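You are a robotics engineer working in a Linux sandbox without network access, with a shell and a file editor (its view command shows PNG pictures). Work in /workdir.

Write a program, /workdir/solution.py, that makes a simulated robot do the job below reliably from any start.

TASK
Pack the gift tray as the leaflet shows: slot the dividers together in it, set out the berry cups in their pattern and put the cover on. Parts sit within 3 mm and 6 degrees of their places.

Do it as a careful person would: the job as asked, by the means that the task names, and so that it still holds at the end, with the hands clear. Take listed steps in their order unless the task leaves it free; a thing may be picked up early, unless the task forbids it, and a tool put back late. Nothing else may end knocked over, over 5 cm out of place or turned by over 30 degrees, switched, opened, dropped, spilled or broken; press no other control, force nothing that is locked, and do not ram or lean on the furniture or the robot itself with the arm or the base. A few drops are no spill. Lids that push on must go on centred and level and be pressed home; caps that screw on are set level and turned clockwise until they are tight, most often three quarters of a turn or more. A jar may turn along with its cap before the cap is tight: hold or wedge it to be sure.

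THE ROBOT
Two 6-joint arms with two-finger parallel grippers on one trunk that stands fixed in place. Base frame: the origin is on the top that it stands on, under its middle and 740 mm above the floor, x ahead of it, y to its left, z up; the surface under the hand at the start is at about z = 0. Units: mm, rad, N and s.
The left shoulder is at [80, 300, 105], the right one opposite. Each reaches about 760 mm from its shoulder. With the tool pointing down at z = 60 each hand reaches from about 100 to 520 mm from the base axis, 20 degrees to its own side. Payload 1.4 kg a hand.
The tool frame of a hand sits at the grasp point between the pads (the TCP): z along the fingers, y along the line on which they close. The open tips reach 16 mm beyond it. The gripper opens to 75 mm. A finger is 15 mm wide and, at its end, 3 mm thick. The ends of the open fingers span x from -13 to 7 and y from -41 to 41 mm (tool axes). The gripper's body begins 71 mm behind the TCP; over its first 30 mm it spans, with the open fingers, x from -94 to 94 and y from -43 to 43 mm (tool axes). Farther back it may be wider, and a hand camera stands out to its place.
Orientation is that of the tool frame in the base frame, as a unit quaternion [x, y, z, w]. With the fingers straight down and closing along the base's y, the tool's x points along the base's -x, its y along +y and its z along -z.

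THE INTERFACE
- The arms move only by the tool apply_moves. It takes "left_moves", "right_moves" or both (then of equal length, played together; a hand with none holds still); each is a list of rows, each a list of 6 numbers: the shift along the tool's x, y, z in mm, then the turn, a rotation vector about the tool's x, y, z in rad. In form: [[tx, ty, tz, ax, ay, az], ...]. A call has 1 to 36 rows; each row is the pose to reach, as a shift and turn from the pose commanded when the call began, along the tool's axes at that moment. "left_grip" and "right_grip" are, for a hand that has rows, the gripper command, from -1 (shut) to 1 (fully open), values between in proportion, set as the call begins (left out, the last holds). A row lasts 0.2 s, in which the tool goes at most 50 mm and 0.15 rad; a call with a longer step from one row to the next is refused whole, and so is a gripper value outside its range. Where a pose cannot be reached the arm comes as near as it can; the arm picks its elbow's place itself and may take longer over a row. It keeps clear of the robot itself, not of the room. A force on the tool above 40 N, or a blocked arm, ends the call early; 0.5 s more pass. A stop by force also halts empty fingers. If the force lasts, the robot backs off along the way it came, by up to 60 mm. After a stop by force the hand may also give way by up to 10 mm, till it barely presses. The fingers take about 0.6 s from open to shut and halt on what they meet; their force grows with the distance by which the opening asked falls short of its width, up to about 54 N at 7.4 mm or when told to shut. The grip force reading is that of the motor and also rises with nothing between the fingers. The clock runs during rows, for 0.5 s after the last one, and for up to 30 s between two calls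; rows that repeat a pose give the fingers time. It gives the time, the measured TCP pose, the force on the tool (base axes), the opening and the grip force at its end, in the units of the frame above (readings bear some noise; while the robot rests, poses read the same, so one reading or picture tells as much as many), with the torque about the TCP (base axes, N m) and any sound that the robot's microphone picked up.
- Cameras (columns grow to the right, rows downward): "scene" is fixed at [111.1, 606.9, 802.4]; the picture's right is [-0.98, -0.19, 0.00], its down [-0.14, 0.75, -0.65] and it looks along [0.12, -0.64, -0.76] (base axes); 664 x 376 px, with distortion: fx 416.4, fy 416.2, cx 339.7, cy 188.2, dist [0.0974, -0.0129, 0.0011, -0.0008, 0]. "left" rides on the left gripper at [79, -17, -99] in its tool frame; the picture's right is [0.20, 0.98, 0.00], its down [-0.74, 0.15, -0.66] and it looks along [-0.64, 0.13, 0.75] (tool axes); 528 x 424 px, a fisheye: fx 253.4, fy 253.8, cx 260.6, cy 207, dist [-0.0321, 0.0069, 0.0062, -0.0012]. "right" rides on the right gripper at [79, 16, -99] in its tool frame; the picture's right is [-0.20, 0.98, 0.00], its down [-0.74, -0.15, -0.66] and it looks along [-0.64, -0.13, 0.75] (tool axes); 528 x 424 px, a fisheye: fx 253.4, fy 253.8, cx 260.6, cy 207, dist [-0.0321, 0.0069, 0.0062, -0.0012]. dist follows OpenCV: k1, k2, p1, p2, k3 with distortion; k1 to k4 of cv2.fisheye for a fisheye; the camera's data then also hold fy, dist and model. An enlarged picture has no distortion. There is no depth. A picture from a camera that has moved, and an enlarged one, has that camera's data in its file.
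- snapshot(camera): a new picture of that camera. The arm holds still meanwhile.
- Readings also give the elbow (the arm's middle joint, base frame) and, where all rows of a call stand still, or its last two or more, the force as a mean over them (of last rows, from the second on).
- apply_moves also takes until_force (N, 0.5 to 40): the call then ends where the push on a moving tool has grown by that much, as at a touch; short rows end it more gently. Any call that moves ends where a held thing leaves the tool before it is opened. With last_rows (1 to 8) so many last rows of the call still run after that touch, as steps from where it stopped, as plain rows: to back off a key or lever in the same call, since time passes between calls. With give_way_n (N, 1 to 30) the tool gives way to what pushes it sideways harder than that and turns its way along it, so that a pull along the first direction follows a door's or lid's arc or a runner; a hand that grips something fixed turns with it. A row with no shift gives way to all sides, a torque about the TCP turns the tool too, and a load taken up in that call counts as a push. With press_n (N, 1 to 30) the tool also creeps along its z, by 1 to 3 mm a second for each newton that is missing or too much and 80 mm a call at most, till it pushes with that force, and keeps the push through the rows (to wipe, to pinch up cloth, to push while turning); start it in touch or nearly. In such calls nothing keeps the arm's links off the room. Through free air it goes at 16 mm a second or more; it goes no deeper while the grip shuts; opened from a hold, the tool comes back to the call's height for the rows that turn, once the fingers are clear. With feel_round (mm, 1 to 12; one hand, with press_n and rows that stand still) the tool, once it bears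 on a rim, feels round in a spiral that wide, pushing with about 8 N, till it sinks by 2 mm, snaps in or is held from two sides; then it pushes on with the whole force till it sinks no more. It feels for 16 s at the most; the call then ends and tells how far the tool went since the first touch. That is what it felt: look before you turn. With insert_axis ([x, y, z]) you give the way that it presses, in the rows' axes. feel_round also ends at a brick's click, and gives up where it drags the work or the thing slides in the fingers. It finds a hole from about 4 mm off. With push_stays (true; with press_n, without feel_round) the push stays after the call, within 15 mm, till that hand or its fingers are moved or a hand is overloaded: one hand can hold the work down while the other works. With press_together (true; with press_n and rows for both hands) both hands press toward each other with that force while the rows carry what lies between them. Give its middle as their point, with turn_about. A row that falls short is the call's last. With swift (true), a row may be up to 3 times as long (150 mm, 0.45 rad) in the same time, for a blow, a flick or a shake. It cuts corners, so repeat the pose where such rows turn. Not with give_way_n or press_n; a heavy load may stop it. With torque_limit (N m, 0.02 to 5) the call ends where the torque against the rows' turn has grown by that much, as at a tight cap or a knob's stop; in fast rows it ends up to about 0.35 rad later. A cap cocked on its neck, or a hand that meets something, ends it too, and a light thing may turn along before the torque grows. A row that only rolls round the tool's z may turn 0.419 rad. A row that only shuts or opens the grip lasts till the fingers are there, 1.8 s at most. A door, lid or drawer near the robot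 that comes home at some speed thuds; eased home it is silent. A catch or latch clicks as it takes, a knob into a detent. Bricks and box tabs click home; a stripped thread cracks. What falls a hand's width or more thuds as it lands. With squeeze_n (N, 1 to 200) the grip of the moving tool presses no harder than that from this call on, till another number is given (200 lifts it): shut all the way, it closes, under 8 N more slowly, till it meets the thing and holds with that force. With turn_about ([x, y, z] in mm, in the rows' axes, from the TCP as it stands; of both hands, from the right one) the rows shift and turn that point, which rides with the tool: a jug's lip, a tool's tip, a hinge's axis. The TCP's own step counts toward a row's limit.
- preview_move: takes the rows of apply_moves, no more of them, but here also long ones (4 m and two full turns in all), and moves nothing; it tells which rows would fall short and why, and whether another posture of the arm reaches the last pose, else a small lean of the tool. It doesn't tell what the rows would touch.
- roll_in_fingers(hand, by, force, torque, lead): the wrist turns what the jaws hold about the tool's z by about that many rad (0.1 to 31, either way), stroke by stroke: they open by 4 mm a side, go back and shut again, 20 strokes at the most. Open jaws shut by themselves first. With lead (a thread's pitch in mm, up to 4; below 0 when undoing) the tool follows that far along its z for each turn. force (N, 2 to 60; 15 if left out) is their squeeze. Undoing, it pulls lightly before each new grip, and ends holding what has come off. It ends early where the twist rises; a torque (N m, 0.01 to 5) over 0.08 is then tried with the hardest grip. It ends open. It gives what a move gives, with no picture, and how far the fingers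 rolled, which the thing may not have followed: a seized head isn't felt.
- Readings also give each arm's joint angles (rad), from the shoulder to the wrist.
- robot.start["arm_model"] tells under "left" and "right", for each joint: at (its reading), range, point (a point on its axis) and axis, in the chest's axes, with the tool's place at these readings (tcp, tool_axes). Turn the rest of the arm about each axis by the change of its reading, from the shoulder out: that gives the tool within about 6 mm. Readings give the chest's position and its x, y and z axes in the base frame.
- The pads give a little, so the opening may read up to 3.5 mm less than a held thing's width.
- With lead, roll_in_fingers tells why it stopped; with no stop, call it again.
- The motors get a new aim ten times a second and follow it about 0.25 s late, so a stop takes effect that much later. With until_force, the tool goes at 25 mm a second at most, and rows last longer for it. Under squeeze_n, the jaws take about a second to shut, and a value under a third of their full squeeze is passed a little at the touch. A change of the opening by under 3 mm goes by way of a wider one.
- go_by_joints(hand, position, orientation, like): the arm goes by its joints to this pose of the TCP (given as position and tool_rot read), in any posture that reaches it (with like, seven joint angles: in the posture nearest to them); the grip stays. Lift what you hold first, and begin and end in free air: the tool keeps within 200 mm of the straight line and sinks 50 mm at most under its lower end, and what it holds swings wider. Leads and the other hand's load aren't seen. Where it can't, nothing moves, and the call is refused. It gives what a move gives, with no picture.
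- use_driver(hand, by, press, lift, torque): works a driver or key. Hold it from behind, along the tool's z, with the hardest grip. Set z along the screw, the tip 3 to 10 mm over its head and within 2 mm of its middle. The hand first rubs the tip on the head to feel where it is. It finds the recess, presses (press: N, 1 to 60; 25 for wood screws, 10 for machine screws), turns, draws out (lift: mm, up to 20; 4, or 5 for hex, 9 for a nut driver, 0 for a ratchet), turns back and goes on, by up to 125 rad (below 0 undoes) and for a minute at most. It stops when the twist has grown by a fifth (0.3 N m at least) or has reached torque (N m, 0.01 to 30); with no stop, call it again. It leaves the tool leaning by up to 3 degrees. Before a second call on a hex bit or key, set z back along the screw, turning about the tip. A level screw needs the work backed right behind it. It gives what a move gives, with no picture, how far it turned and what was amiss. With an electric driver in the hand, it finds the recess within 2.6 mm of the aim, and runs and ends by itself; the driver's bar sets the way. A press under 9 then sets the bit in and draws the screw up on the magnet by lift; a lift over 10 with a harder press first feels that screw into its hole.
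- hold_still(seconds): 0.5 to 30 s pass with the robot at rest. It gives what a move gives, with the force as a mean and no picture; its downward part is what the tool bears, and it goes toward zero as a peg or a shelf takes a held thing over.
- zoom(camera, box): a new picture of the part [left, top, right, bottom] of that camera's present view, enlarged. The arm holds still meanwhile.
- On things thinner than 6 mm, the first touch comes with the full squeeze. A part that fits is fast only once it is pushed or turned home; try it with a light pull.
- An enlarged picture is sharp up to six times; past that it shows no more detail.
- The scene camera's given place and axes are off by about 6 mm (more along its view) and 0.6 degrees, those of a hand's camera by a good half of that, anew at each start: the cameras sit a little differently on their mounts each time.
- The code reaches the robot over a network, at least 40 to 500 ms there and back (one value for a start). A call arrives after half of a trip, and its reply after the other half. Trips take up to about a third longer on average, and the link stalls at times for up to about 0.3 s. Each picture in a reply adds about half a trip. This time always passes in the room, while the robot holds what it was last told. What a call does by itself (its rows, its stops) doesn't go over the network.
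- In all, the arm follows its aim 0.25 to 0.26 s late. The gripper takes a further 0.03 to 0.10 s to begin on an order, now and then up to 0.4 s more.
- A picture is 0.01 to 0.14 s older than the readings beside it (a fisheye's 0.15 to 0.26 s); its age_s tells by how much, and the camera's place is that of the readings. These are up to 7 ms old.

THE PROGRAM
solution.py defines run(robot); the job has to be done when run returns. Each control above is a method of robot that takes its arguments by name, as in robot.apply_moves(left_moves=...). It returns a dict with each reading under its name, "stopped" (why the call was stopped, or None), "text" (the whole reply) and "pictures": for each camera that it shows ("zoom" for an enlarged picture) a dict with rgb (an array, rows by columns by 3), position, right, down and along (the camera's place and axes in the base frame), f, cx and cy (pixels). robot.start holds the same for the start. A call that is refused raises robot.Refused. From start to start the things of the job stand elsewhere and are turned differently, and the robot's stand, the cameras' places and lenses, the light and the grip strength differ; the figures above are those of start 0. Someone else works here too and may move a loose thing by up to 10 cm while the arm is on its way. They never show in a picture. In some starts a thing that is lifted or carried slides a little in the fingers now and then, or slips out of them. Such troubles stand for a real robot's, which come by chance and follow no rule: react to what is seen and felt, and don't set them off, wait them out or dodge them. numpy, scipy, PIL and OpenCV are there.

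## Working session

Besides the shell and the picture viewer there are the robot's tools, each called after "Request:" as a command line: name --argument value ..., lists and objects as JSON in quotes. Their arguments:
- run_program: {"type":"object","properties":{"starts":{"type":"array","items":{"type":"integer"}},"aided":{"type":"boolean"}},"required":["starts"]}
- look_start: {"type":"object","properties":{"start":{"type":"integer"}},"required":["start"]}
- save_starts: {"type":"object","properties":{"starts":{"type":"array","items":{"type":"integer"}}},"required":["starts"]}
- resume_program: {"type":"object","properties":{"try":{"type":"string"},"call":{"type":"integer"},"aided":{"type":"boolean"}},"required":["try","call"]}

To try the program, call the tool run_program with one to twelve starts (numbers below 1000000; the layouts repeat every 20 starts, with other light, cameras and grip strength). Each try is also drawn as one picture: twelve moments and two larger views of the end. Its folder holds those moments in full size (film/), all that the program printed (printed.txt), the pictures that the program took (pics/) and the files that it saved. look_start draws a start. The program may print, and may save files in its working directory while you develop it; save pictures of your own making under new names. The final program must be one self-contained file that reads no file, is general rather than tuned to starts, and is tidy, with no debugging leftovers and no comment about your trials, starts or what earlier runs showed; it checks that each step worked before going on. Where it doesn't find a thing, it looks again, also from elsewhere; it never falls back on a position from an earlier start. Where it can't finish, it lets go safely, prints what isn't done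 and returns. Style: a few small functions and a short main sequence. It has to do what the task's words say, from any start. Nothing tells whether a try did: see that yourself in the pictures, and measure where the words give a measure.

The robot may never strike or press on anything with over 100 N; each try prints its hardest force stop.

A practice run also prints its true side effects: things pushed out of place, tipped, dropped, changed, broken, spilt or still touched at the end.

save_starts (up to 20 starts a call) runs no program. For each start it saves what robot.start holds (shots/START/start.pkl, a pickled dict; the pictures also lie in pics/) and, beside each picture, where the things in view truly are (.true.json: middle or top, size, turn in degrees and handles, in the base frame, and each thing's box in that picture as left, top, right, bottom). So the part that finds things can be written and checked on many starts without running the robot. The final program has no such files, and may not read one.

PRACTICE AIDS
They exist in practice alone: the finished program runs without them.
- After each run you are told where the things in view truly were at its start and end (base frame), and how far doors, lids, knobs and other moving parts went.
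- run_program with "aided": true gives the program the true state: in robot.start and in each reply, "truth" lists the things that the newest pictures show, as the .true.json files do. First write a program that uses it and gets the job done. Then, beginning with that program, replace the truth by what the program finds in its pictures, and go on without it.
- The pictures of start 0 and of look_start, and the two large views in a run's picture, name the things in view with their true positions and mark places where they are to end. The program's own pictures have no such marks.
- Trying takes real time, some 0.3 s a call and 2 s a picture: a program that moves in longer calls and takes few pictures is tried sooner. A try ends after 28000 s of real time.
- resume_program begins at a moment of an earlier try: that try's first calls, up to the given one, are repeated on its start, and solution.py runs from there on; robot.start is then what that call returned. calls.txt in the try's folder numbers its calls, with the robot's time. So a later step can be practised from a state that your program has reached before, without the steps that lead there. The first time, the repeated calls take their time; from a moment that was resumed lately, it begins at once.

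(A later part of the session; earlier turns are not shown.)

```bash
cd /workdir && cat src/c_arm.py src/d_parts.py
```

```text
# ---------------------------------------------------------------- arms

JOINTS = [0, 1, 3, 4, 5, 6]
FRICTION = np.array([5, 12, 10, 8, 7, 8]) / 1000
STAND, OFFSET, SAG, PLAY, LOCAL, TOOL = (slice(k, k + 6) for k in range(0, 36, 6))
DOUBT = np.concatenate([(25, 25, 3, 0.01, 0.01, 0.06), [0.05] * 6, [0.02] * 6, [0.002] * 6, [0.002] * 6, [1.5] * 3, [0.005] * 3])


class Arm:
    """One arm: its corrected kinematics, its camera and its moves."""

    def __init__(self, robot, side, stand):
        self.robot, self.side, self.stand = robot, side, stand
        model = {key: np.array(value, float) for key, value in robot.start["arm_model"][side].items()}
        chest = robot.start["chest position"]
        self.zero, self.limits = model["at"][JOINTS], model["range"][JOINTS].T + [[0.04], [-0.04]]
        self.axes, self.pivots = unit(model["axis"][JOINTS]), model["point"][JOINTS] + chest
        self.twists = np.zeros((6, 4, 4))
        self.twists[:, :3, :3], self.twists[:, :3, 3] = np.cross(np.eye(3), self.axes[:, None]), np.cross(self.pivots, self.axes)
        self.end = pose(model["tcp"] + chest, Rotation.from_matrix(model["tool_axes"].T).as_rotvec())
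        self.errors, self.cov = np.zeros(36), np.diag(DOUBT ** 2)
        self.lag = np.array([-FRICTION, FRICTION])
        self.joints, self.slack, self.aim, self.partner = self.zero, np.zeros(6), None, None
        self.note(robot.start)
        self.cast = np.array([0, 0, 100.0])
        picture = Picture(robot.start["pictures"][side], self.cast)
        self.lens = inv(self.reading) @ picture.camera
        self.find_fingertips(picture, spread(3.5, 0.35), (18, 10, 6, 3, 2))

    def find_fingertips(self, picture, cov, reaches):
        """Corrects the camera's place on the gripper."""
        x, _, share = fit(picture, Fingertips(self.width), lambda x: inv(self.lens @ pose6(x)), np.zeros(6), cov, reaches)
        if share > 0.6:
            self.lens = self.lens @ pose6(x)

    def chain(self, joints):
        """The tool, the joints' axes and their pivots in the base frame, as the readings have it."""
        turns = (joints - self.zero)[..., None, None]
        steps = np.eye(4) + np.sin(turns) * self.twists + (1 - np.cos(turns)) * (self.twists @ self.twists)
        links = np.stack(list(itertools.accumulate(np.moveaxis(steps, -3, 0), np.matmul)), -3)
        axes, pivots = (np.einsum("...kij,kj->...ki", links[..., :3, :3], v) for v in (self.axes, self.pivots))
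        return links[..., 5, :, :] @ self.end, axes, pivots + links[..., :3, 3]

    def truly(self, joints, errors=None):
        """The same in the tray's frame, as they truly lie."""
        errors = self.errors if errors is None else errors
        tool, axes, pivots = self.chain(joints)
        lever = (tool[..., :3, 3] - 110 * tool[..., :3, 2])[..., None, :] - pivots
        weight = np.cross(axes, lever)[..., 2] / 300
        tool, axes, pivots = self.chain(joints + errors[..., OFFSET] + errors[..., LOCAL]
                                        + errors[..., SAG] * weight + errors[..., PLAY] * self.slack)
        stand = pose6(errors[..., STAND]) @ self.stand
        return stand @ tool @ pose6(errors[..., TOOL]), axes @ stand[..., :3, :3].swapaxes(-1, -2), moved(stand, pivots)

    @property
    def tool(self):
        return self.truly(self.joints)[0]

    def shoulder(self):
        return self.truly(self.joints)[2][0]

    def solve(self, goals, seed=None):
        """Postures that bring the tool to these poses, and how far each falls short. The turn gives way first."""
        if seed is None:
            x, y, _ = (moved(inv(self.stand), goals[:, :3, 3]) - self.pivots[0]).T
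            seed = np.c_[np.arctan2(y, x) * self.axes[0, 2], np.tile((0.4, 1.2, 1.2, np.pi / 2, 0), (len(goals), 1))]
        joints, weights = seed + np.zeros((len(goals), 6)), np.repeat([1, 60], 3)
        for _ in range(14):
            tool, axes, pivots = self.truly(joints)
            miss = gap(goals, tool) * weights
            if abs(miss).max() < 0.02:
                break
            slopes = np.concatenate([np.cross(axes, tool[:, None, :3, 3] - pivots), axes], -1) * weights
            for _ in range(2):
                step = np.linalg.solve(slopes @ slopes.swapaxes(1, 2) + 20 * np.eye(6), slopes @ miss[..., None])[..., 0]
                slopes[(joints <= self.limits[0]) & (step < 0) | (joints >= self.limits[1]) & (step > 0)] = 0
            joints = np.clip(joints + step / np.maximum(1, abs(step).max(1, keepdims=True) / 0.5), *self.limits)
        return joints, norm(miss, axis=1)

    def note(self, reply):
        """Takes in the readings of a reply."""
        joints = np.array(reply[self.side + "_joint angles"])[JOINTS]
        change, self.joints = joints - self.joints, joints
        self.slack = np.clip(self.slack + change / 0.003, -1, 1)
        keep = np.ones(36)
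        keep[LOCAL] = np.exp(-abs(change) / 0.5 - 0.01)
        self.errors = self.errors * keep
        self.cov = self.cov * np.outer(keep, keep) + np.diag(DOUBT ** 2 * (1 - keep ** 2))
        self.width = reply[self.side + "_width"]
        self.reading = pose(reply[self.side + "_position"], Rotation.from_quat(reply[self.side + "_tool_rot"]).as_rotvec())

    def look(self):
        """Takes a picture and corrects the arm's model by the tray and the board in it."""
        picture = Picture(self.robot.snapshot(camera=self.side)["pictures"][self.side], self.cast)
        hide_gripper(picture, self.lens, self.width)
        for reaches in ((6, 3, 2), (20, 12, 6, 3, 2), (60, 40, 20, 12, 6, 3, 2))[int(self.cov[0, 0] == DOUBT[0] ** 2) * 2:]:
            errors, cov, picture.share = fit(picture, SCENE, lambda x: inv(self.truly(self.joints, x)[0] @ self.lens),
                                             self.errors, self.cov, reaches)
            change = errors - self.errors
            if picture.share > 0.35 and change @ np.linalg.solve(self.cov, change) < 60:
                self.errors, self.cov = errors, cov
                break
        else:
            picture.share = 0
        picture.camera = self.tool @ self.lens
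        return picture

    def play(self, rows, **options):
        """Sends rows in calls of at most 36. Tells whether they all ran."""
        if self.aim is None:
            self.aim, here = self.joints, self.chain(self.joints)[0]
            self.robot.go_by_joints(hand=self.side, position=here[:3, 3].tolist(),
                                    orientation=Rotation.from_matrix(here[:3, :3]).as_quat().tolist())
        aims = self.paced([self.aim, *rows], 48, 0.145)
        for first in range(0, len(aims), 36):
            batch = np.array(aims[first:first + 36])
            moves = vector6(inv(self.chain(self.aim)[0]) @ self.chain(batch)[0])
            reply = self.robot.apply_moves(**{self.side + "_moves": moves.tolist()}, **options)
            self.note(reply)
            self.aim = batch[-1]
            if reply["stopped"] or "out of reach" in reply["text"]:
                self.aim = self.partner.aim = None
                return False
        return True

    def paced(self, postures, step, turn):
        """The way through these postures in rows of at most this step and turn."""
        rows = []
        for a, b in zip(postures, postures[1:]):
            tools = self.chain(np.linspace(a, b, 9))[0]
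            strides = 8 * norm(gap(tools[1:], tools[:-1]).reshape(8, 2, 3), axis=2) / (step, turn)
            rows += list(np.linspace(a, b, int(strides.max()) + 2)[1:])
        return rows

    def follow(self, postures, step=35):
        """Moves through postures. The aim leads each joint by its friction, and lets that lead go at the end."""
        start, reached, lead, rows = self.joints, self.joints, self.lag.mean(0), []
        for row in self.paced([start, *postures], step, 0.12):
            moving = abs(row - reached) > 0.0012
            lead = np.where(moving, np.where(row > reached, self.lag[1], self.lag[0]), lead)
            reached = np.where(moving, row, reached)
            rows.append(reached + lead)
        return self.play([*rows, rows[-1], reached + self.lag.mean(0)])

    def glide(self, goal, step=10):
        """Moves the tool along a straight line."""
        start = self.tool
        shift, turn = gap(goal, start).reshape(2, 3)
        shares = np.linspace(0, 1, int(max(norm(shift) / step, norm(turn) / 0.06)) + 2)[1:, None]
        line = pose(start[:3, 3] + shares * shift, shares * turn) @ pose(turn=vector6(start)[3:])
        return self.follow(self.solve(line, self.joints)[0])

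    def off_by(self, goal, lever):
        """How far the tool is from a pose; turns count by this lever."""
        return norm(gap(goal, self.tool) * (1, 1, 0.5, lever / 2, lever / 2, lever))

    def settle(self, goal, within=1.0, lever=40, step=10):
        """Glides to a pose and trims till the tool is there."""
        for _ in range(5):
            if self.off_by(goal, lever) < within or not self.glide(goal, step):
                break

    def grip(self, width, squeeze=200):
        rest = self.joints if self.aim is None else self.aim
        self.play([rest], **{self.side + "_grip": float(np.clip(width / 37.5 - 1, -1, 1)), "squeeze_n": squeeze})


# ---------------------------------------------------------------- finding the parts

COMPASS = np.stack([np.cos(np.arange(48) * np.pi / 24), np.sin(np.arange(48) * np.pi / 24)], -1)
BERRY_Z, CALYX_Z, COVER_TOP = 35.0, 48.0, 65.0


def ground(x, y):
    """The height of what a thing stands on there."""
    on_board = (x > BOARD[0][0]) & (x < BOARD[1][0]) & (abs(y) < BOARD[1][1])
    return np.where(np.maximum(abs(x), abs(y)) < 87, FLOOR_Z, on_board * BOARD_Z)


class CupShape:
    """A paper cup and its berry: two convex bodies, given by the heights and radii of rings."""
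    by_light = 0.5
    RINGS = [[(0, 15.8), (4, 16.7), (9, 17.8), (13, 18.7), (18, 19.8), (22, 20.7)],
             [(22, 16.1), (28, 17.5), (35, 18.1), (41, 17.5), (44.5, 15), (47, 9.5)]]
    POINTS = np.array([[(*r * way, h) for h, r in body for way in COMPASS] for body in RINGS])

    def __init__(self, colour):
        self.colour = colour

    def extents(self, picture, seen):
        """For each body, point and direction in the picture: how far out the point lies."""
        return picture.pixels(moved(seen, self.POINTS)) @ COMPASS.T

    def outline(self, picture, seen):
        extents = self.extents(picture, seen)
        body, way = np.nonzero(extents.max(1) > extents.max(1)[::-1] - 1)
        points = self.POINTS[body, extents.argmax(1)[body, way]]
        keep = picture.labels_at(picture.pixels(moved(seen, points))) > 0
        return points[keep], COMPASS[way[keep]], np.full(keep.sum(), self.colour), np.full(keep.sum(), TEAL | WOOD | PURPLE)

    def match(self, picture, place):
        """How well the colours bear out a cup in this pose, and the picture's weight."""
        seen = inv(picture.camera) @ place
        middle, calyx = moved(seen, [(0, 0, 22), (0, 0, CALYX_Z)])
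        scale = picture.focal[0] / norm(middle)
        pixels = picture.pixels(middle) + plane(range(-38, 39, 2), range(-38, 39, 2), 0).reshape(-1, 3)[:, :2] * scale
        labels = picture.labels_at(pixels)
        inside = ((pixels @ COMPASS.T)[:, None] <= self.extents(picture, seen).max(1)).all(2).any(1)
        leafy = norm(pixels - picture.pixels(calyx), axis=1) < 13 * scale
        ours, leaves = (labels & self.colour > 0) | (labels & (LEAF | RED) > 0) & leafy, labels == LEAF
        overlap = (ours & inside).sum() / (((ours | inside) & (labels > 0) & ~(leafy & ~ours)).sum() + 1)
        facing = np.clip(-seen[:3, 2] @ unit(calyx), 0, 0.5)
        return (overlap + ((leaves & leafy).sum() - (leaves & inside & ~leafy).sum() - 25 * facing * (labels[leafy] > 0).mean()).clip(-15, 15) / 100,
                (labels[inside] > 0).mean() ** 4 * scale ** 2)


def cup_poses(x, y):
    """How a cup with its middle over this spot may rest: upright, or on its side in any direction."""
    level = pose((x, y, ground(x, y)))
    return [level] + [level @ about("z", yaw) @ pose((0, 0, 20)) @ about("y", tilt) @ pose((0, 0, -22))
                      for tilt in (100, 78) for yaw in range(0, 360, 30)]


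def measure_cup(pictures, shape, guesses):
    """The best of these poses after fitting each to the nearest clear picture, and how well it matches."""
    weights = [shape.match(p, guesses[0])[1] for p in pictures]
    views = [pictures[k] for k in np.argsort(weights)[::-1][:3]]
    results = []
    for guess in guesses:
        cov = spread((8, 8, 0.3), 0.1 if lean(guess) < 5 else (1, 1, 15))
        place = fit_pose(views[0], shape, guess, pose(moved(guess, [(0, 0, 22)])[0]), cov, (12, 6, 3, 2))[0]
        scores, weights = np.array([shape.match(p, place) for p in views]).T
        results.append((scores @ weights / (weights.sum() + 0.1), place))
    return max(results, key=lambda result: result[0])


def cup_spots(pictures, colour):
    """Spots of a cup's size and colour, best first."""
    grid = plane(range(-240, 340, 4), range(-560, 600, 4), 22)
    grid[..., 2] += ground(grid[..., 0], grid[..., 1])
    votes, weight = np.zeros(grid.shape[:2]), 0.15
    for picture in pictures:
        seen = moved(inv(picture.camera), grid)
        pixels, scale = picture.pixels(seen), picture.focal[0] / norm(seen, axis=-1)
        sums = cv2.integral((picture.labels & colour > 0) * np.uint8(1) | (picture.labels == LEAF))
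        shares = []
        for half in (13, 42):
            (u0, v0), (u1, v1) = (np.moveaxis(np.clip(pixels + s * (half * scale[..., None] + 1), 0, picture.labels.shape[::-1]), -1, 0).astype(int) for s in (-1, 1))
            shares.append((sums[v1, u1] - sums[v0, u1] - sums[v1, u0] + sums[v0, u0]) / np.maximum((u1 - u0) * (v1 - v0), 1))
        trust = (picture.labels_at(pixels) > 0) * scale ** 3
        votes, weight = votes + trust * (shares[0] - shares[1]), weight + trust
    votes = cv2.blur(votes / weight, (3, 3))
    peaks = (votes == cv2.dilate(votes, np.ones((15, 15)))) & (votes > 0.2)
    return grid[peaks][np.argsort(-votes[peaks])]


RIBBONS = Boxes([((-92, -8, COVER_TOP - 0.3), (92, 8, COVER_TOP), RIBBON), ((-8, -92, COVER_TOP - 0.3), (8, 92, COVER_TOP), RIBBON)],
                ANY & ~RIBBON & ~PINK)


def cover_spot(pictures):
    """The cover's pose, roughly: where the ribbon crosses."""
    def pattern(x, y):
        across, along = np.minimum(abs(x), abs(y)), np.maximum(abs(x), abs(y))
        return [(along < 92) * np.where(across < 9, 1.0, np.where(across < 30, -0.3, 0.0))]
    grid = plane(range(-250, 420, 3), range(-600, 600, 3), BOARD_Z + COVER_TOP)
    labels = np.array([p.labels_on(grid) for p in pictures])
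    trust = (labels > 0) * np.array([(200 / norm(grid - p.camera[:3, 3], axis=-1)) ** 3 for p in pictures])
    score, place = best_match(grid, [((labels == RIBBON) * trust).sum(0) / (trust.sum(0) + 0.02)], pattern, 45, range(0, 90, 4))
    return raised(place, BOARD_Z) if score > 150 else None


class Part:
    """A part and where it is believed to be; its frame is at the middle of its underside.

    BULK: blocks that fill it. TURNS: the turns that leave it the same. GRASPS: tool poses that grip it.
    WIDTHS: the opening to approach with, the least and most when held, and the opening to let go with.
    HOVER: how far above its place it is clear. SLIP: how it may sit differently in the fingers.
    """

    def __init__(self, name, shape, place):
        self.name, self.shape, self.place = name, shape, place
        self.in_hand, self.lost = None, place is None

    def blocks(self):
        return [] if self.place is None else [(self.place @ frame, half, rounding) for frame, half, rounding in self.BULK]

    def goal_costs(self, goals):
        return np.zeros(len(goals))

    def grasp_costs(self):
        return np.zeros(len(self.GRASPS))

    def balls(self):
        """Balls (x, y, z, radius) that fill it, in the frame of the tool that holds it."""
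        return np.array([(*point, rounding) for frame, half, rounding in self.BULK for point in moved(
            self.in_hand @ frame, list(itertools.product(*(np.linspace(-h, h, int(h / 15) + 1 + (h > 0)) for h in half))))])

    def measure(self, picture):
        """Corrects its place by a picture. Tells whether it is there."""
        place, share = fit_pose(picture, self.shape, self.place, self.place, self.DRIFT, (10, 6, 3, 2))
        if share > 0.4:
            self.place = place
        return share > 0.4

    def measure_in_hand(self, picture, tool):
        """Corrects how it sits in the fingers. Tells whether it is there."""
        place, share = fit_pose(picture, self.shape, tool @ self.in_hand, tool @ pose((0, 0, 8)), self.SLIP, (20, 10, 6, 3, 2))
        if share > 0.3:
            self.in_hand = inv(tool) @ place
        return share > 0.3

    def miss(self, goal):
        """How far it is from a pose, in mm and degrees."""
        misses = norm(gap(goal @ self.TURNS, self.place).reshape(-1, 2, 3), axis=2)
        return misses[misses[:, 1].argmin()] * (1, 180 / np.pi)


class Strip(Part):
    BULK, TURNS = [block((-83, 0, 1), (83, 0, 27), 1)], turns("z", (0, 180))
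    GRASPS = pairs([pose((x, 0, z)) for x in (-35, -20, -8, 4, 20, 35) for z in (21, 24)], DOWN @ turns("y", (-15, 0)) @ pose((0, 0, -10)))
    WIDTHS, SQUEEZE, HOVER, STAGES, LEVER = (9, -1, 3, 9), 25, 35, (34,), 85
    DRIFT, SLIP = spread((3, 1.5, 1.5), (2, 1, 1.5)), spread((4, 0.6, 3), (0.7, 4, 0.7))

    def __init__(self, name, colour, place):
        super().__init__(name, Boxes([((-84, -1, 0), (84, 1, 28), colour)], TEAL | PURPLE, 0.3), place)

    def grasp_costs(self):
        return abs(self.GRASPS[:, 0, 3] + 8) / 8 + self.GRASPS[:, 2, 3] / 3


class Cup(Part):
    BULK, TURNS = [block((0, 0, 20), (0, 0, 31), 20)], turns("z", range(0, 360, 15))
    GRASPS = pose((0, 0, BERRY_Z)) @ DOWN @ turns("y", range(-110, 111, 10)) @ pose((0, 0, -7))
    WIDTHS, SQUEEZE, HOVER, STAGES, LEVER = (58, 30, 43, 46), 10, 38, (38, 5), 30
    SLIP = spread((3, 0.7, 2), (1, 6, 1))

    def measure(self, picture):
        score, place = measure_cup([picture], self.shape, [self.place])
        if score > 0.65:
            self.place = place
        return score > 0.65

    def goal_costs(self, goals):
        return 150 * np.maximum(1 - goals[:, 2, 2], 0) * (goals[:, 2, 2] > 0.5)

    def miss(self, goal):
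        return norm(moved(goal, [(0, 0, 25)]) - moved(self.place, [(0, 0, 25)])), lean(self.place)


class Cover(Part):
    BULK, TURNS = [block((-92, -92, 0), (92, 92, COVER_TOP)), block((0, 0, 70), (0, 0, 70), 20)], turns("z", range(0, 360, 90))
    GRASPS = pairs(turns("z", range(0, 360, 30)), pose((0, 0, COVER_TOP + 10)) @ DOWN @ turns("y", (-30, -15, 0)) @ pose((0, 0, -10)))
    WIDTHS, SQUEEZE, HOVER, STAGES, LEVER = (60, 22, 44, 56), 30, 55, (55, 35), 90
    DRIFT, SLIP = spread((6, 6, 2), (3, 3, 4)), spread((3, 1, 3), (2, 4, 3))
```

```bash
cd /workdir && cat src/e_bench.py src/f_steps.py
```

```text
# ---------------------------------------------------------------- keeping clear

def hand_balls(width, camera):
    """Balls (x, y, z, radius) that fill the gripper, in the tool's frame."""
    finger = [(4, 14.5, 1.5), (-3, 14.5, 1.5), (4, 0, 2.3), (-7, 0, 2.3), (-17, 0, 2.3), (4, -14, 3.3), (-10, -14, 3.3),
              (-23, -14, 3.3), (2, -33, 7), (-16, -33, 7), (-34, -33, 7), (0, -52, 10), (-28, -52, 10), (-54, -54, 10), (-87, -68, 10)]
    return np.array([(x, s * (width / 2 + r), z, r) for x, z, r in finger for s in (-1, 1)]
                    + [(x, y, -86, 16) for x in (-5, -40, -75) for y in (-48, -16, 16, 48)]
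                    + [(-44, 0, -130, 32), (-44, 0, -180, 32), (45, 0, -110, 15), (*camera + (4, 0, -7), 23)])


def depth_to(blocks, points):
    """How far each point is from the nearest of these blocks."""
    least = np.full(points.shape[:-1], np.inf)
    for frame, half, rounding in blocks:
        beyond = abs((points - frame[:3, 3]) @ frame[:3, :3]) - half
        least = np.minimum(least, norm(np.maximum(beyond, 0), axis=-1) + np.minimum(beyond.max(-1), 0) - rounding)
    return least


LEAFLET = pose((228, 10, 0)) @ about("y", 27)
FURNITURE = [block((-2000, -2000, -100), (2000, 2000, 0)), block(*BOARD), block((0, -225, 0), (4, 225, 300), 0, LEAFLET),
             block((-900, -900, 0), (900, -640, 900)), block((430, -900, 0), (900, 900, 900)), *map(block, SCENE.low[2:], SCENE.high[2:])]


class Bench:
    """The arms and the parts, and moves that keep clear of them."""

    def __init__(self, robot, stand):
        self.arms = [Arm(robot, side, stand) for side in ("left", "right")]
        self.arms[0].partner, self.arms[1].partner = self.arms[::-1]
        self.parts, self.pictures = [], []
        self.unseen = [block((-400, -700, 0), (400, 700, 100))]

    def robot_blocks(self, arm):
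        """The robot's mast, the arms' feet and the other hand."""
        stand = pose6(arm.errors[STAND]) @ arm.stand
        return [block((0, 0, 0), (0, 0, 900), 50, stand), block((-80, -45, -200), (90, 45, 0), 25, arm.partner.tool),
                *(block((60, y, 0), (60, y, 110), 45, stand) for y in (-300, 300)),
                *(block((25, y - 100, 0), (95, y + 100, 5), 0, stand) for y in (-300, 300))]

    def obstacles(self, arm, without):
        return FURNITURE + self.robot_blocks(arm) + self.unseen + [b for part in self.parts if part is not without for b in part.blocks()]

    def clearance(self, arm, postures, width, without=None, load=np.zeros((0, 4)), only=None):
        """For each posture, the least distance between the obstacles and the wrist, the hand and its load."""
        tool, _, pivots = arm.truly(postures)
        balls = np.vstack([hand_balls(width, arm.lens[:3, 3]), load])
        points = np.concatenate([moved(tool, balls[:, :3]), pivots[:, 2:5]], 1)
        return (depth_to(only or self.obstacles(arm, without), points) - np.r_[balls[:, 3], 60, 55, 55]).min(1)

    def travel(self, arm, goal, part=None):
        """Goes to a posture, straight or up and over, whichever keeps clearer. part is what the hand holds."""
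        ends = np.array([arm.joints, goal])
        tools, ways = arm.truly(ends)[0], [ends]
        for height in (100, 125, 150, 180, 220):
            lifted = tools.copy()
            lifted[:, 2, 3] = np.maximum(tools[:, 2, 3], height)
            ways.append(np.insert(ends, 1, arm.solve(lifted, ends)[0], 0))
        load = part.balls() if part else np.zeros((0, 4))

        def cost(way):
            rows = np.array(arm.paced(way, 12, 0.1))
            return (np.maximum(22 - self.clearance(arm, rows, arm.width, part, load), 0) ** 3).sum() + 60 * len(rows)
        way = min(ways, key=cost)
        return arm.follow(np.repeat(way[1:], 2, 0)[:-1])

    def use(self, arm):
        """Swings the other arm out of the way."""
        other = arm.partner
        aside = np.array([(yaw, -0.3, 1.9, 1.35, np.pi / 2, 0) for yaw in (-0.9, -0.6, -0.3, 0)])
        if abs(aside - other.joints).max(1).min() > 0.1:
            self.travel(other, aside[np.minimum(self.clearance(other, aside, other.width, only=FURNITURE), 70).argmax()])

    def view(self, arm, target, heading=0.0):
        """Takes a picture of a place from the clearest posture near at hand."""
        goals = pose((*target[:2], 30)) @ pairs(turns("z", range(0, 360, 15)), DOWN @ turns("y", range(-45, 31, 15))) @ pose((-10, 0, -135))
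        postures, short = arm.solve(goals)
        cost = (short + np.maximum(25 - self.clearance(arm, postures, arm.width), 0) * 5 + 8 * abs(postures - arm.joints).max(1)
                + 60 * goals[:, 2, 2] + 10 * goals[:, :2, 0] @ (np.cos(heading), np.sin(heading)))
        self.use(arm)
        self.travel(arm, postures[cost.argmin()])
        return self.look(arm)

    def look(self, arm):
        self.pictures.append(arm.look())
        return self.pictures[-1]

    def nearest_arm(self, place):
        return min(self.arms, key=lambda arm: norm(arm.shoulder()[:2] - place[:2]))


# ---------------------------------------------------------------- looking for the parts

def look_over(bench, arm_spots, heading):
    """Pictures of these places, each by the given arm."""
    return [bench.view(arm, spot, heading + 1.3 * k) for k, (arm, spot) in enumerate(arm_spots)]


def survey(bench, heading):
    """Pictures of the whole table. Each arm begins with the tray, which corrects it."""
    spots = np.array([(x, y) for y in (360, 180, 0, -180, -360) for x in (-110, 160)])
    return look_over(bench, [(arm, spot) for arm in bench.arms
                             for spot in [(0, 0)] + [s for s in spots if bench.nearest_arm(s) is arm]], heading)


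def find_cups(bench, pictures, cups):
    """Gives lost cups of one colour the best places in the pictures that nothing else explains."""
    shape = cups[0].shape
    taken = FURNITURE[2:5] + bench.robot_blocks(bench.arms[0])[::2] + [b for part in bench.parts if not part.lost for b in part.blocks()]
    spots = [spot for spot in cup_spots(pictures, shape.colour) if depth_to(taken, spot) > 10]
    found = sorted((measure_cup(pictures, shape, cup_poses(*spot[:2])) for spot in spots[:len(cups) + 3]), key=lambda result: -result[0])
    for cup, (score, place) in zip(cups, found):
        if score > 0.58:
            cup.place, cup.lost = place, False


def find_cover(pictures, cover):
    place = cover_spot(pictures)
    if place is not None:
        cover.place = place
        nearest = sorted(pictures, key=lambda p: norm(p.pixels(moved(inv(p.camera) @ place, [(0, 0, COVER_TOP)])) - p.centre * (1, 0.6)))
        cover.lost = not any(cover.measure(picture) for picture in nearest[:3])


def find_lost(bench, pictures):
    for part in bench.parts:
        if part.lost and isinstance(part, Cover):
            find_cover(pictures, part)
        elif part.lost and isinstance(part, Strip):
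            part.lost = not any(part.measure(picture) for picture in pictures)
    for colour in (PINK, WHITE, DARK):
        cups = [part for part in bench.parts if part.lost and isinstance(part, Cup) and part.shape.colour == colour]
        if cups:
            find_cups(bench, pictures, cups)


def search(bench, part):
    """Looks for a part near where it was, and then all over the table."""
    for attempt in range(4):
        if part.lost and attempt < 2 and part.place is not None:
            spot = part.place[:3, 3]
            find_lost(bench, look_over(bench, [(bench.nearest_arm(spot), spot)] * 2, 2.6 * attempt))
        elif part.lost and attempt >= 2:
            find_lost(bench, survey(bench, 2.0 * attempt))
    if part.lost:
        raise Failed(f"the {part.name} was not found")


# ---------------------------------------------------------------- picking and placing

def reach_costs(bench, arm, part, tools, width):
    """What speaks against each tool pose, coming from above; infinite where it is out of reach or would touch."""
    costs, down = np.full(len(tools), np.inf), np.flatnonzero(tools[:, 2, 2] < -0.55)
    if len(down):
        low, short = arm.solve(tools[down])
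        high, short_high = arm.solve(raised(tools[down], part.HOVER), low)
        keep = np.maximum(short, short_high) < 0.5
        down, postures = down[keep], np.array([low[keep], high[keep]])
    if len(down):
        room = bench.clearance(arm, postures.reshape(-1, 6), width, part).reshape(2, -1).min(0)
        spare = np.minimum(postures - arm.limits[0], arm.limits[1] - postures).min((0, 2))
        costs[down] = np.where(room > 0.5, 30 / np.clip(room, 0.5, 20) + 12 * (1 + tools[down, 2, 2]) + 0.3 / (spare + 0.05), np.inf)
    return costs


def plan(bench, part, goals):
    """The best way to grip a part so that it can be put at one of the goals: cost, arm, its turn and the grasp."""
    best = (np.inf, None, None, None)
    for arm in bench.arms:
        picks = reach_costs(bench, arm, part, pairs(part.place @ part.TURNS, part.GRASPS), part.WIDTHS[0]).reshape(len(part.TURNS), -1)
        usable = np.flatnonzero(np.isfinite(picks.min(0)))
        if len(usable):
            puts = reach_costs(bench, arm, part, pairs(goals, part.GRASPS[usable]), part.WIDTHS[3]).reshape(len(goals), -1)
            costs = picks.min(0)[usable] + (puts + part.goal_costs(goals)[:, None]).min(0) + part.grasp_costs()[usable]
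            k = usable[costs.argmin()]
            if costs.min() < best[0]:
                best = (costs.min(), arm, part.TURNS[picks[:, k].argmin()], part.GRASPS[k])
    return best


def watch(bench, arm, part):
    """Checks by the opening and a picture that the part is in the hand, and how it sits there."""
    picture = bench.look(arm)
    if not (part.WIDTHS[1] < arm.width < part.WIDTHS[2] and part.measure_in_hand(picture, arm.tool)):
        part.place, part.lost = arm.tool @ part.in_hand, True
        raise Failed(f"the {part.name} is not in the hand")
    part.place = arm.tool @ part.in_hand


def pick(bench, part, goals):
    """Looks at the part from just above, grips it and lifts it. Returns the arm."""
    for _ in range(3):
        _, arm, turn, grasp = plan(bench, part, goals)
        if arm is None:
            raise Failed(f"no hand can reach the {part.name}")
        planned = part.place = part.place @ turn
        bench.use(arm)
        arm.grip(part.WIDTHS[0])
        bench.travel(arm, arm.solve(raised(planned @ grasp, part.HOVER)[None])[0][0])
        part.lost = not part.measure(bench.look(arm))
        if part.lost:
            raise Failed(f"the {part.name} is not where it was")
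        if norm(gap(part.place, planned) * np.repeat([1, 40], 3)) < 10:
            break
    else:
        raise Failed(f"the {part.name} does not keep still")
    arm.settle(raised(part.place @ grasp, part.HOVER / 2), 1.5)
    arm.settle(part.place @ grasp, 1.2, part.LEVER)
    arm.grip(0, part.SQUEEZE)
    part.in_hand = inv(grasp)
    part.in_hand[[0, 2], 3] = (inv(arm.tool) @ part.place)[[0, 2], 3]
    arm.glide(raised(arm.tool, part.HOVER))
    watch(bench, arm, part)
    return arm


def align(bench, arm, part, goal):
    """Brings the held part to a pose, by eye."""
    for _ in range(4):
        arm.settle(goal @ inv(part.in_hand), 0.9, part.LEVER)
        watch(bench, arm, part)
        if arm.off_by(goal @ inv(part.in_hand), part.LEVER) < 1.2:
            break


def let_go(bench, arm, part):
    arm.grip(part.WIDTHS[3])
    part.in_hand = None
    arm.glide(raised(arm.tool, part.HOVER))


def put(bench, arm, part, goals):
    """Sets the held part down at the handiest goal, lets go and looks where it has come to rest."""
    costs = reach_costs(bench, arm, part, goals @ inv(part.in_hand), part.WIDTHS[3]) + part.goal_costs(goals)
    if np.isinf(costs.min()):
        raise Failed(f"the {part.name} can't be set down as it is held")
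    goal = goals[costs.argmin()]
    bench.travel(arm, arm.solve(raised(goal @ inv(part.in_hand), part.HOVER)[None])[0][0], part)
    for _ in range(4):
        for height in part.STAGES:
            align(bench, arm, part, raised(goal, height))
        arm.glide(raised(goal @ inv(part.in_hand), -1.5), 5)
        watch(bench, arm, part)
        if norm(gap(part.place, goal) * np.repeat([1, part.LEVER], 3)) < 4:
            break
    else:
        raise Failed(f"the {part.name} does not go home")
    let_go(bench, arm, part)
    part.place = goal if goal[2, 2] > 0.99 or goal[2, 2] < 0.5 else cup_poses(*goal[:2, 3])[0]
    part.lost = not part.measure(bench.look(arm))


def resting_places(bench, cup, goal):
    """Free spots on the board from which an arm can take a cup on to its goal."""
    others = [b for part in bench.parts if part is not cup for b in part.blocks()]
    spots = plane(range(-60, 121, 45), (-330, -285, -240, -195, -150, 150, 195), BOARD_Z).reshape(-1, 3)
    shoulder = bench.nearest_arm(goal[:3, 3]).shoulder()
    costs = abs(norm(spots - shoulder, axis=1) - 330) + 6 * np.maximum(70 - depth_to(others, spots + (0, 0, 25)), 0)
    return pose(spots[np.argsort(costs)[:3]])


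def next_goals(bench, part, goal):
    """The part's goal if one grip gets it there; else, for a cup, a free spot where it stands or lies more handily."""
    choices = [goal @ part.TURNS]
    if isinstance(part, Cup):
        spots = pairs(resting_places(bench, part, goal), part.TURNS[::2])
        leans = [raised(about("y", tilt), 16 * abs(np.sin(np.radians(tilt)))) for tilt in (0, -10, 10, -20, 20)]
        choices += [pairs(spots, leans), spots @ pose((0, 0, 20)) @ about("y", 100) @ pose((0, 0, -22))]
    return next((goals for goals in choices if plan(bench, part, goals)[1]), choices[0])


def fit_in(bench, part, goal):
    """Brings a part to its place in the tray and checks that it sits there."""
    for _ in range(8):
        search(bench, part)
        if (part.miss(goal) < np.array([2.0, 4.0])).all():
            return
        try:
            goals = next_goals(bench, part, goal)
            put(bench, pick(bench, part, goals), part, goals)
        except Failed:
            if part.in_hand is not None:
                raise
    raise Failed(f"the {part.name} is not in its place")


# ---------------------------------------------------------------- the job

def set_up(robot):
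    """Finds the tray, corrects the arms and finds the parts."""
    tray = find_tray([Picture(data, np.array([0, 0, 100.0])) for data in robot.start["pictures"].values()])
    if tray is None:
        raise Failed("the tray was not found")
    bench = Bench(robot, inv(tray))
    bench.parts = [Strip(name, colour, pose((x, y, BOARD_Z)) @ about("z", 90)) for name, colour, x, y in HOLDERS]
    bench.parts += [Cover("cover", RIBBONS, None)]
    bench.parts += [Cup(name, CupShape(colour), None) for name, colour, cells in PATTERN for _ in cells]
    find_lost(bench, survey(bench, 0.0))
    for part in bench.parts:
        search(bench, part)
    bench.unseen = []
    return bench


HOLDERS = [("gold divider", GOLD, -75, 255), ("gold divider", GOLD, -30, 255), ("white divider", WHITE, 140, 0), ("white divider", WHITE, 185, 0)]
SLOTS = [pose((x, 0, FLOOR_Z)) @ about("z", 90) for x in (PITCH / 2, -PITCH / 2)] + [pose((0, y, FLOOR_Z)) for y in (PITCH / 2, -PITCH / 2)]
PATTERN = [("dark cup", DARK, [(0, 0)]), ("white cup", WHITE, [(0, 1), (1, 0), (-1, 0), (0, -1)]),
           ("pink cup", PINK, [(1, 1), (-1, 1), (1, -1), (-1, -1)])]


def run(robot):
    bench = set_up(robot)
    for strip, slot in zip(bench.parts, SLOTS):
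        fit_in(bench, strip, slot)
    for name, _, cells in PATTERN:
        cups = [part for part in bench.parts if part.name == name]
        for cell in cells:
            goal = pose((*np.multiply(cell, PITCH), FLOOR_Z))
            cup = min(cups, key=lambda cup: plan(bench, cup, goal @ cup.TURNS)[0])
            cups.remove(cup)
            fit_in(bench, cup, goal)
    fit_in(bench, bench.parts[4], pose((0, 0, FLOOR_Z)))
```

```bash
cd /workdir/dev && cat mk.py foot.py view.py
```

```text
import glob,sys
src=''.join(open(f).read() for f in sorted(glob.glob('/workdir/src/*.py')))
open('/workdir/main.py','w').write(src)
if len(sys.argv)>1:
    foot='' if sys.argv[1]=='final' else open('/workdir/dev/foot.py').read()+''.join(open('/workdir/dev/'+a).read() for a in sys.argv[1:] if a!='dev')
    open('/workdir/solution.py','w').write(src+foot)


# ================= development logging
import pickle as _pickle, time as _time, traceback as _tb
np.set_printoptions(linewidth=200, precision=2, suppress=True)
LOG = []; _lines = open('log.txt', 'w'); _state = dict(n=0, t=0, t0=_time.time())
def say(*a):
    print('[%3d %5.0f %4.0f]' % (_state['n'], _state['t'], _time.time() - _state['t0']), *a, file=_lines, flush=True)
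def v6(T): return vector6(T) * [1, 1, 1, 57.296, 57.296, 57.296]
class Spy:
    def __init__(s, r): s._r = r; s.start = r.start; s.Refused = r.Refused; s.truth = None
    def __getattr__(s, name):
        def call(**kw):
            _state['n'] += 1
            r = getattr(s._r, name)(**kw)
            _state['t'] = r.get('time_s', _state['t'])
            if r.get('truth'): s.truth = r['truth']
            LOG.append(dict(kind='call', n=_state['n'], name=name, kw=kw, r={k: v for k, v in r.items() if k not in ('pictures', 'text')}))
            odd = [l for l in r['text'].split('\n') if 'reach' in l or 'sound' in l or 'heard' in l]
            if r['stopped'] or odd: say('!!', name, r['stopped'], odd)
            return r
        return call
_look = Arm.look
def _logged_look(s, *a, **k):
    before = s.tool; pre = dict(errors=s.errors.copy(), cov=s.cov.astype(np.float32))
    p = _look(s, *a, **k); p.n = _state['n']
    LOG.append(dict(kind='look', n=p.n, side=s.side, camera=p.camera, tool=s.tool, lens=s.lens, width=s.width, joints=s.joints, slack=s.slack, share=p.share,
                    stand=s.stand, cast=s.cast.copy(), truth=s.robot.truth, **pre))
    say('  look', s.side[0], 'share %.2f' % p.share, 'jump', gap(s.tool, before) * [1, 1, 1, 57.3, 57.3, 57.3], 'at', s.tool[:3, 3].round())
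    return p
Arm.look = _logged_look
def _wrap(owner, name, after=None, before=None):
    f = getattr(owner, name) if owner else globals()[name]
    def g(*a, **k):
        if before: before(*a, **k)
        try: r = f(*a, **k)
        except Failed as e:
            if not hasattr(e, 'said'): e.said = 1; say('FAILED', e)
            raise
        if after: after(r, *a, **k)
        return r
    setattr(owner, name, g) if owner else globals().__setitem__(name, g)
def _fp(r, picture, shape, guess, frame, cov, reaches):
    _state['share'] = r[1]
_wrap(None, 'fit_pose', _fp)
_wrap(None, 'measure_cup', lambda r, *a: _state.update(score=r[0]))
def _true(part):
    t = _state['spy'].truth
    if not t: return ''
    m = moved(part.place, [(0, 0, {Strip: 14, Cup: 25, Cover: 44}[type(part)])])[0] + _state.get('o', 0)
    t = [x for x in t if {Strip: 'strip', Cup: 'cup', Cover: 'cover'}[type(part)] in x['name']]
    if not t: return ''
    x = min(t, key=lambda x: norm(x['centre'] - m)); return 'est-true %s tilt %s yaw %s' % (m - x['centre'], x['tilt'], x['yaw'])
def _rec(kind, s, picture, ok):
    LOG.append(dict(kind=kind, n=getattr(picture, 'n', 0), name=s.name, place=s.place, in_hand=s.in_hand, ok=ok))
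def _m(r, s, picture):
    _rec('measure', s, picture, r)
    say('  measure', s.name, r, 'share %.2f' % _state['share'], ('score %.2f' % _state['score']) if isinstance(s, Cup) else '', v6(s.place), _true(s))
for _c in (Part, Cup): _wrap(_c, 'measure', _m)
def _h(r, s, picture, tool):
    s.place = tool @ s.in_hand; _rec('hand', s, picture, r)
    say('  inhand', r, 'share %.2f' % _state['share'], 'w %.1f' % LOG[-2]['width'], v6(DOWN @ s.in_hand), 'place', v6(s.place), _true(s))
_wrap(Part, 'measure_in_hand', _h)
_wrap(None, 'pick', before=lambda b, p, g: say('PICK', p.name, v6(p.place).round(), len(g), 'goals'))
_wrap(None, 'put', before=lambda b, a, p, g: say('PUT', p.name, a.side, 'tilt %.0f' % (180 - lean(a.tool))))
_wrap(None, 'fit_in', after=lambda r, b, p, g: say('DONE', p.name, p.miss(g)))
_wrap(None, 'find_lost', after=lambda r, b, p: say('found', [(q.name[:6], q.place[:2, 3].round().astype(int).tolist(), round(lean(q.place))) if not q.lost else q.name + ' LOST' for q in b.parts[4:]]))
_run = globals().get('run')
def run(robot):
    try:
        _state['spy'] = Spy(robot)
        for t in robot.start.get('truth', []):
            if 'strip' in t['name'] and t['centre'][0] > 300 and 'o' not in _state: _state['o'] = np.array([290. if t['centre'][0] in (430, 475) else 240., t['centre'][1], 0])
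        globals().get('trial', _run)(_state['spy'])
    except Exception:
        say(_tb.format_exc()); print(_tb.format_exc()[-600:])
    _pickle.dump(dict(log=LOG, start={k: v for k, v in robot.start.items() if k != 'pictures'}), open('log.pkl', 'wb'))
import sys,pickle,glob,json,os
sys.path.insert(0,'/workdir')
from main import *
from PIL import Image
np.set_printoptions(linewidth=200,precision=2,suppress=True)
PAL={TEAL:(0,150,150),PURPLE:(130,0,220),WOOD:(200,160,60),WHITE:(255,255,255),PINK:(255,150,200),DARK:(120,50,0),LEAF:(0,220,0),RED:(255,0,0),RIBBON:(255,0,130),BLACK:(0,0,0),OTHER:(100,100,255)}
def lab(p):
    o=np.zeros(p.labels.shape+(3,),np.uint8)
    for k,c in PAL.items(): o[p.labels==k]=c
    o[p.hidden>0]=o[p.hidden>0]//3+40;return o
def tile(ims,cols,out='/workdir/m.png'):
    w=max(i.shape[1] for i in ims);h=max(i.shape[0] for i in ims)
    W=Image.new('RGB',(w*cols,h*((len(ims)+cols-1)//cols)))
    for k,i in enumerate(ims): W.paste(Image.fromarray(np.clip(i,0,255).astype(np.uint8)),((k%cols)*w,(k//cols)*h))
    W.save(out)
def over(im,p,shape,seen,z=1,off=(0,0),reach=2):
    P,n,i,o=shape.outline(p,seen)
    if not len(P): return im
    uv=p.pixels(moved(seen,P));d=p.edges(uv,n,i,o,reach,shape.by_light)
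    for u,e in zip(uv,d): cv2.circle(im,tuple(np.round((u-off+.5)*z-.5).astype(int)),0 if z<2 else 1,(255,0,0) if np.isnan(e) else (0,255,0) if abs(e)<1.2 else (255,255,0),-1)
    return im
def big(p,z=1): return np.ascontiguousarray(cv2.resize(np.clip(p.rgb,0,255).astype(np.uint8),None,fx=z,fy=z,interpolation=cv2.INTER_CUBIC))
def rawpic(f):
    p=json.load(open(f[:-4]+'.json'));p['rgb']=np.array(Image.open(f).convert('RGB'));return p
def looks(run,ns=None):
    run=run if '/' in run else '/workdir/runs/'+run
    out=[]
    L=pickle.load(open(run+'/log.pkl','rb'))['log'];F=sorted((f for f in glob.glob(run+'/pics/*.png') if '/000_' not in f),key=lambda f:int(os.path.basename(f).split('_')[0]))
    N=[e['n'] for e in L if e['kind']=='call' and e['name'] in ('snapshot','zoom')];F=dict(zip(N,F[len(F)-len(N):]))
    for e in L:
        if e['kind']=='look' and (ns is None or e['n'] in ns):
            p=Picture(rawpic(F[e['n']]),e['cast'].copy());hide_gripper(p,e['lens'],e['width'])
            p.camera=e['camera'];p.e=e;p.n=e['n'];p.share=e['share'];out.append(p)
    return out
def mosaic(P,z=0,xr=(500,-400),yr=(900,-800),res=2):
    x,y=np.meshgrid(np.arange(xr[0],xr[1],-res),np.arange(yr[0],yr[1],-res),indexing='ij');X=np.stack([x,y,x*0+z],-1);S=0;W=1e-12
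    for p in P:
        uv=p.pixels(moved(inv(p.camera),X.reshape(-1,3))).reshape(*x.shape,2).astype(np.float32)
        w=(p.labels_at(uv)>0)*(200/norm(X-p.camera[:3,3],axis=-1))**10
        S=S+cv2.remap(p.rgb,uv,None,cv2.INTER_LINEAR)*w[...,None];W=W+w[...,None]
    o=np.ascontiguousarray(np.clip(S/W*1.3,0,255).astype(np.uint8))
    for v in range(-800,901,100):
        c=int((yr[0]-v)/res);cv2.line(o,(c,0),(c,8),(255,0,0));cv2.putText(o,str(v),(c-14,20),0,.35,(255,0,0))
        c=int((xr[0]-v)/res);cv2.line(o,(0,c),(8,c),(255,0,0));cv2.putText(o,str(v),(10,c+4),0,.35,(255,0,0))
    return o
def truth(s):
    T={}
    for f in glob.glob(f'/workdir/shots/{s%20}/pics/*.true.json'):
        for t in json.load(open(f))['things']: T[tuple(t['centre'])]=t
    o=np.array(max(c for c in T if 'strip' in T[c]['name']))*(1,1,0)-(185,0,0)
    return o,[dict(t,at=np.array(c)-o) for c,t in T.items()]
def crop(p,X,half=45,n=200,shapes=(),labels=False,gain=1.3):
    c=moved(inv(p.camera),[X])[0];uv=p.pixels(c);r=half/norm(c)*p.focal[0];z=n/(2*r)
    M=np.array([[1/z,0,uv[0]-r],[0,1/z,uv[1]-r]]);w=lambda i,f:cv2.warpAffine(i,M,(n,n),flags=f|cv2.WARP_INVERSE_MAP)
    im=w(np.clip(p.rgb*gain,0,255).astype(np.uint8),cv2.INTER_CUBIC)
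    for sh,T in shapes: over(im,p,sh,inv(p.camera)@T,z,uv-r+.5-.5/z)
    return [im,w(lab(p),cv2.INTER_NEAREST)] if labels else [im]
```

```bash
cd /workdir/runs/013_start1 && ls . film | head -40 && cut -c1-5,17-215 log.txt | sed 's/  */ /g' | tail -75; cat printed.txt | tail -20
```

```text
.:
calls.txt
film
film.png
log.pkl
log.txt
pics
printed.txt
solution.py

film:
00_0s.png
01_15s.png
02_32s.png
03_54s.png
04_70s.png
05_81s.png
06_97s.png
07_109s.png
08_125s.png
09_153s.png
10_176s.png
11_186s.png
[ 7 look l share 0.55 jump [ 2.91 -4.14 -0.9 -0.12 0.42 0.08] at [-102. 366. 163.]
[ 9 look l share 0.00 jump [ 0. 0. 0. -0. 0. -0.] at [153. 335. 160.]
[ 11 look l share 0.79 jump [-1.2 0.37 1.24 -0.63 -0.52 0.05] at [-104. 181. 168.]
[ 13 look l share 0.72 jump [-1.2 4.03 3.27 0.3 -0.66 0.02] at [141. 202. 165.]
[ 15 look l share 0.71 jump [-0.38 0.08 -0.13 0.1 0.29 -0.18] at [-102. -5. 164.]
[ 17 look l share 0.58 jump [-2. -1.89 -0.79 -0.13 0.21 -0.1 ] at [140. -21. 161.]
[ 19 look l share 0.74 jump [-0.13 1.82 -0.14 0.32 -0.24 -0.07] at [ -86. -138. 158.]
[ 22 look r share 0.87 jump [-14.03 2.07 -3.12 -0.48 -3.65 -2.04] at [ 39. -52. 141.]
[ 24 look r share 0.88 jump [-3.61 2.05 3.04 0.2 0.45 0.36] at [ 156. -222. 161.]
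[ 26 look r share 0.76 jump [-2.55 1. -6. -0.18 -0.63 -0.05] at [-100. -362. 159.]
[ 28 look r share 0.45 jump [-0.65 1.37 -1.68 0.8 0.68 0.08] at [ 142. -375. 161.]
[ 28 measure cover True share 0.84 [109.96 256.16 12.84 -0.68 0.07 89.94] est-true [-0.34 1.52 0.83] tilt 0 yaw -90.0
[ 28 found [('cover', [110, 256], 1), ('dark c', [-155, -139], 0), ('white ', [37, -335], 0), ('white ', [169, -363], 0), ('white ', [97, -409], 0), ('white ', [-140, -334], 0), ('pink c', [172, -294], 0
[ 28 PICK gold divider [-75. 255. 12. 0. 0. 90.] 2 goals
[ 32 look l share 0.45 jump [ 0.86 0.52 0.22 0.08 -0.1 0.02] at [-76. 248. 76.]
[ 32 measure gold divider True share 0.79 [-75.07 253.94 12.02 0. 0. 90. ] est-true [-0.07 -1.06 0.02] tilt 0 yaw -90.0
[ 37 look l share 0.47 jump [ 0.75 0.3 -0.26 -0.04 -0.01 -0.06] at [-75. 246. 76.]
[ 37 inhand True share 0.91 w 1.5 [ 8.87 0.07 -29.08 -0.17 -0.48 0.01] place [-75.19 254.37 47.27 -0.04 -0.43 90.17] est-true [-0.26 -0.69 0.27] tilt 1 yaw -90.0
[ 37 PUT gold divider left tilt 0
[ 43 look l share 0.67 jump [-1.09 -0.62 -0.24 0.2 -0.07 0.02] at [28. 8. 78.]
[ 43 inhand True share 0.41 w 1.5 [ 8.58 0.12 -29.23 -0.08 -0.19 0.01] place [ 28.11 -0.31 48.59 0.56 0.19 -90.03] est-true [0.05 0.58 0.59] tilt 0 yaw 90.0
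[ 45 look l share 0.57 jump [-0.57 -0.08 -0.25 0.05 0.07 -0.07] at [28. 8. 47.]
[ 45 inhand True share 0.37 w 1.5 [ 7.28 0.12 -29.2 -0.08 -0.25 0.02] place [ 28.15 1.17 17.33 0.36 0.17 -90.11] est-true [0.12 2.08 0.33] tilt 0 yaw 90.0
[ 48 look l share 0.69 jump [ 0.16 -0.17 0.28 -0.07 -0.06 0.03] at [28. 8. 81.]
[ 48 measure gold divider True share 0.49 [ 28.44 0. 15.01 -0.25 0.25 -90.11] est-true [ 0.51 -0. -1.99] tilt 0 yaw 90.0
[ 48 DONE gold divider [0.06 0.33]
[ 48 PICK gold divider [-30. 255. 12. 0. 0. 90.] 2 goals
[ 51 look l share 0.41 jump [-0.37 0.51 0.2 0.13 0.02 0.19] at [-31. 247. 79.]
[ 51 measure gold divider True share 0.82 [-29.93 254.03 12. -0.08 -0.06 89.97] est-true [ 0.05 -0.97 0. ] tilt 0 yaw -90.0
[ 57 look l share 0.40 jump [ 0.16 0.17 0.06 0.03 -0.03 0.02] at [-29. 247. 76.]
[ 57 inhand True share 0.91 w 1.7 [ 8.09 0.06 -30.37 -0.1 0.04 -0.03] place [-29.37 255.16 46.11 -0.3 -0.13 90.08] est-true [ 0.56 -0.82 0.11] tilt 0 yaw -90.0
[ 57 PUT gold divider left tilt 0
[ 62 look l share 0.70 jump [-0.62 -0.5 -0.8 0.03 0.17 -0.12] at [-30. 8. 78.]
[ 62 inhand True share 0.39 w 1.7 [ 8.12 0.13 -30.26 -0.06 0.03 -0.04] place [-29.87 -0.05 47.97 -0.33 0.27 -90.06] est-true [ 0.22 -0.04 -0.03] tilt 1 yaw 90.0
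[ 65 look l share 0.70 jump [-0.13 0.24 -0.05 0.03 0.04 0. ] at [-29. 9. 78.]
[ 65 inhand True share 0.43 w 1.7 [ 8.01 0.15 -30.32 -0.02 0.14 -0.03] place [-29.25 0.57 48.01 -0.05 0.44 -90.14] est-true [0.82 0.5 0.01] tilt 0 yaw 90.0
[ 67 look l share 0.56 jump [ 1.22 -1.62 0.66 -0.2 -0.26 -0.03] at [-29. 9. 48.]
[ 67 inhand True share 0.39 w 1.7 [ 7.7 0.16 -30.32 -0.02 0.73 -0.12] place [-28.78 1.32 17.5 0.81 0.26 -90.03] est-true [ 2.13 -0.84 0.5 ] tilt 0 yaw 90.0
[ 70 look l share 0.60 jump [ 0.62 -0.04 -0.49 0.14 0.13 0.02] at [-28. 8. 81.]
[ 70 measure gold divider True share 0.46 [-28.31 1.01 15.04 -0.26 0.21 -90.24] est-true [ 1.77 -0.98 -1.96] tilt 0 yaw 90.0
[ 70 DONE gold divider [1.03 0.39]
[ 70 PICK white divider [140. 0. 12. 0. 0. 90.] 2 goals
[ 73 look l share 0.66 jump [ 0.47 -0.07 -2.51 0.07 0.38 0.16] at [141. 10. 77.]
[ 73 measure white divider True share 0.80 [141.43 -0.6 12.16 -0.11 0.17 -89.98] est-true [ 1.47 -0.61 0.16] tilt 0 yaw -90.0
[ 80 look l share 0.66 jump [ 0.25 -0.28 -0.67 -0.06 0.05 0.03] at [141. 8. 78.]
[ 80 inhand True share 0.84 w 1.2 [ 8.54 -0.16 -32.39 -0.26 -0.03 -0.03] place [140.1 -0.26 45.33 -0.49 0.57 -90.07] est-true [ 1.27 -0.27 0.33] tilt 1 yaw -90.0
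[ 80 PUT white divider left tilt 0
[ 85 look l share 0.63 jump [-0.47 0.52 0.2 0.14 0.17 0.32] at [-9. 29. 81.]
[ 85 inhand True share 0.89 w 1.2 [ 8.35 -0.14 -32.28 -0.29 0.37 0.02] place [-0.48 29.23 48.82 0.17 0.54 0.32] est-true [ 0.65 -1.81 1.82] tilt 0 yaw 0.0
[ 87 look l share 0.57 jump [-0.65 0.06 0.39 0.01 0.08 -0.04] at [-9. 28. 51.]
[ 87 inhand False share 0.29 w 1.2 [ 8.35 -0.14 -32.28 -0.29 0.37 0.02] place [-0.78 28.44 18.63 -0.08 0.44 0.1 ] est-true [ 1.33 -1.54 1.63] tilt 0 yaw 0.0
[ 87 FAILED the white divider is not in the hand
[ 87 Traceback (most recent call last):
 Fil.py", line 1076, in run
 gt('trial', _run)(_state['spy'])
 ~~~~~~~~~~~~~~~~~^^^^^^^^^^^^^^^
 Fil.py", line 994, in run
 f, strip, slot)
 ~^^^^^^^^^^^^^^
 Fil.py", line 1038, in g
 ta, **k)
 ^^^^^^^
 Fil.py", line 960, in fit_in
 pick(bench, part, goals), part, goals)
 ~^^^^^^^^^^^^^^^^^^^^^^^^^^^^^^^^^^^^^
 Fil.py", line 1038, in g
 ta, **k)
 ^^^^^^^
 Fil.py", line 923, in put
 w arm, part)
 ~^^^^^^^^^^^
 Fil.py", line 866, in watch
 r(f"the {part.name} is not in the hand")
<run_d: the white divider is not in the hand

   ~~~~~~^^^^^^^^^^^^^^^^^^^^
  File "solution.py", line 1038, in g
    try: r = f(*a, **k)
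             ~^^^^^^^^^
  File "solution.py", line 960, in fit_in
    put(bench, pick(bench, part, goals), part, goals)
    ~~~^^^^^^^^^^^^^^^^^^^^^^^^^^^^^^^^^^^^^^^^^^^^^^
  File "solution.py", line 1038, in g
    try: r = f(*a, **k)
             ~^^^^^^^^^
  File "solution.py", line 923, in put
    watch(bench, arm, part)
    ~~~~~^^^^^^^^^^^^^^^^^^
  File "solution.py", line 866, in watch
    raise Failed(f"the {part.name} is not in the hand")
<run_path>.Failed: the white divider is not in the hand
```

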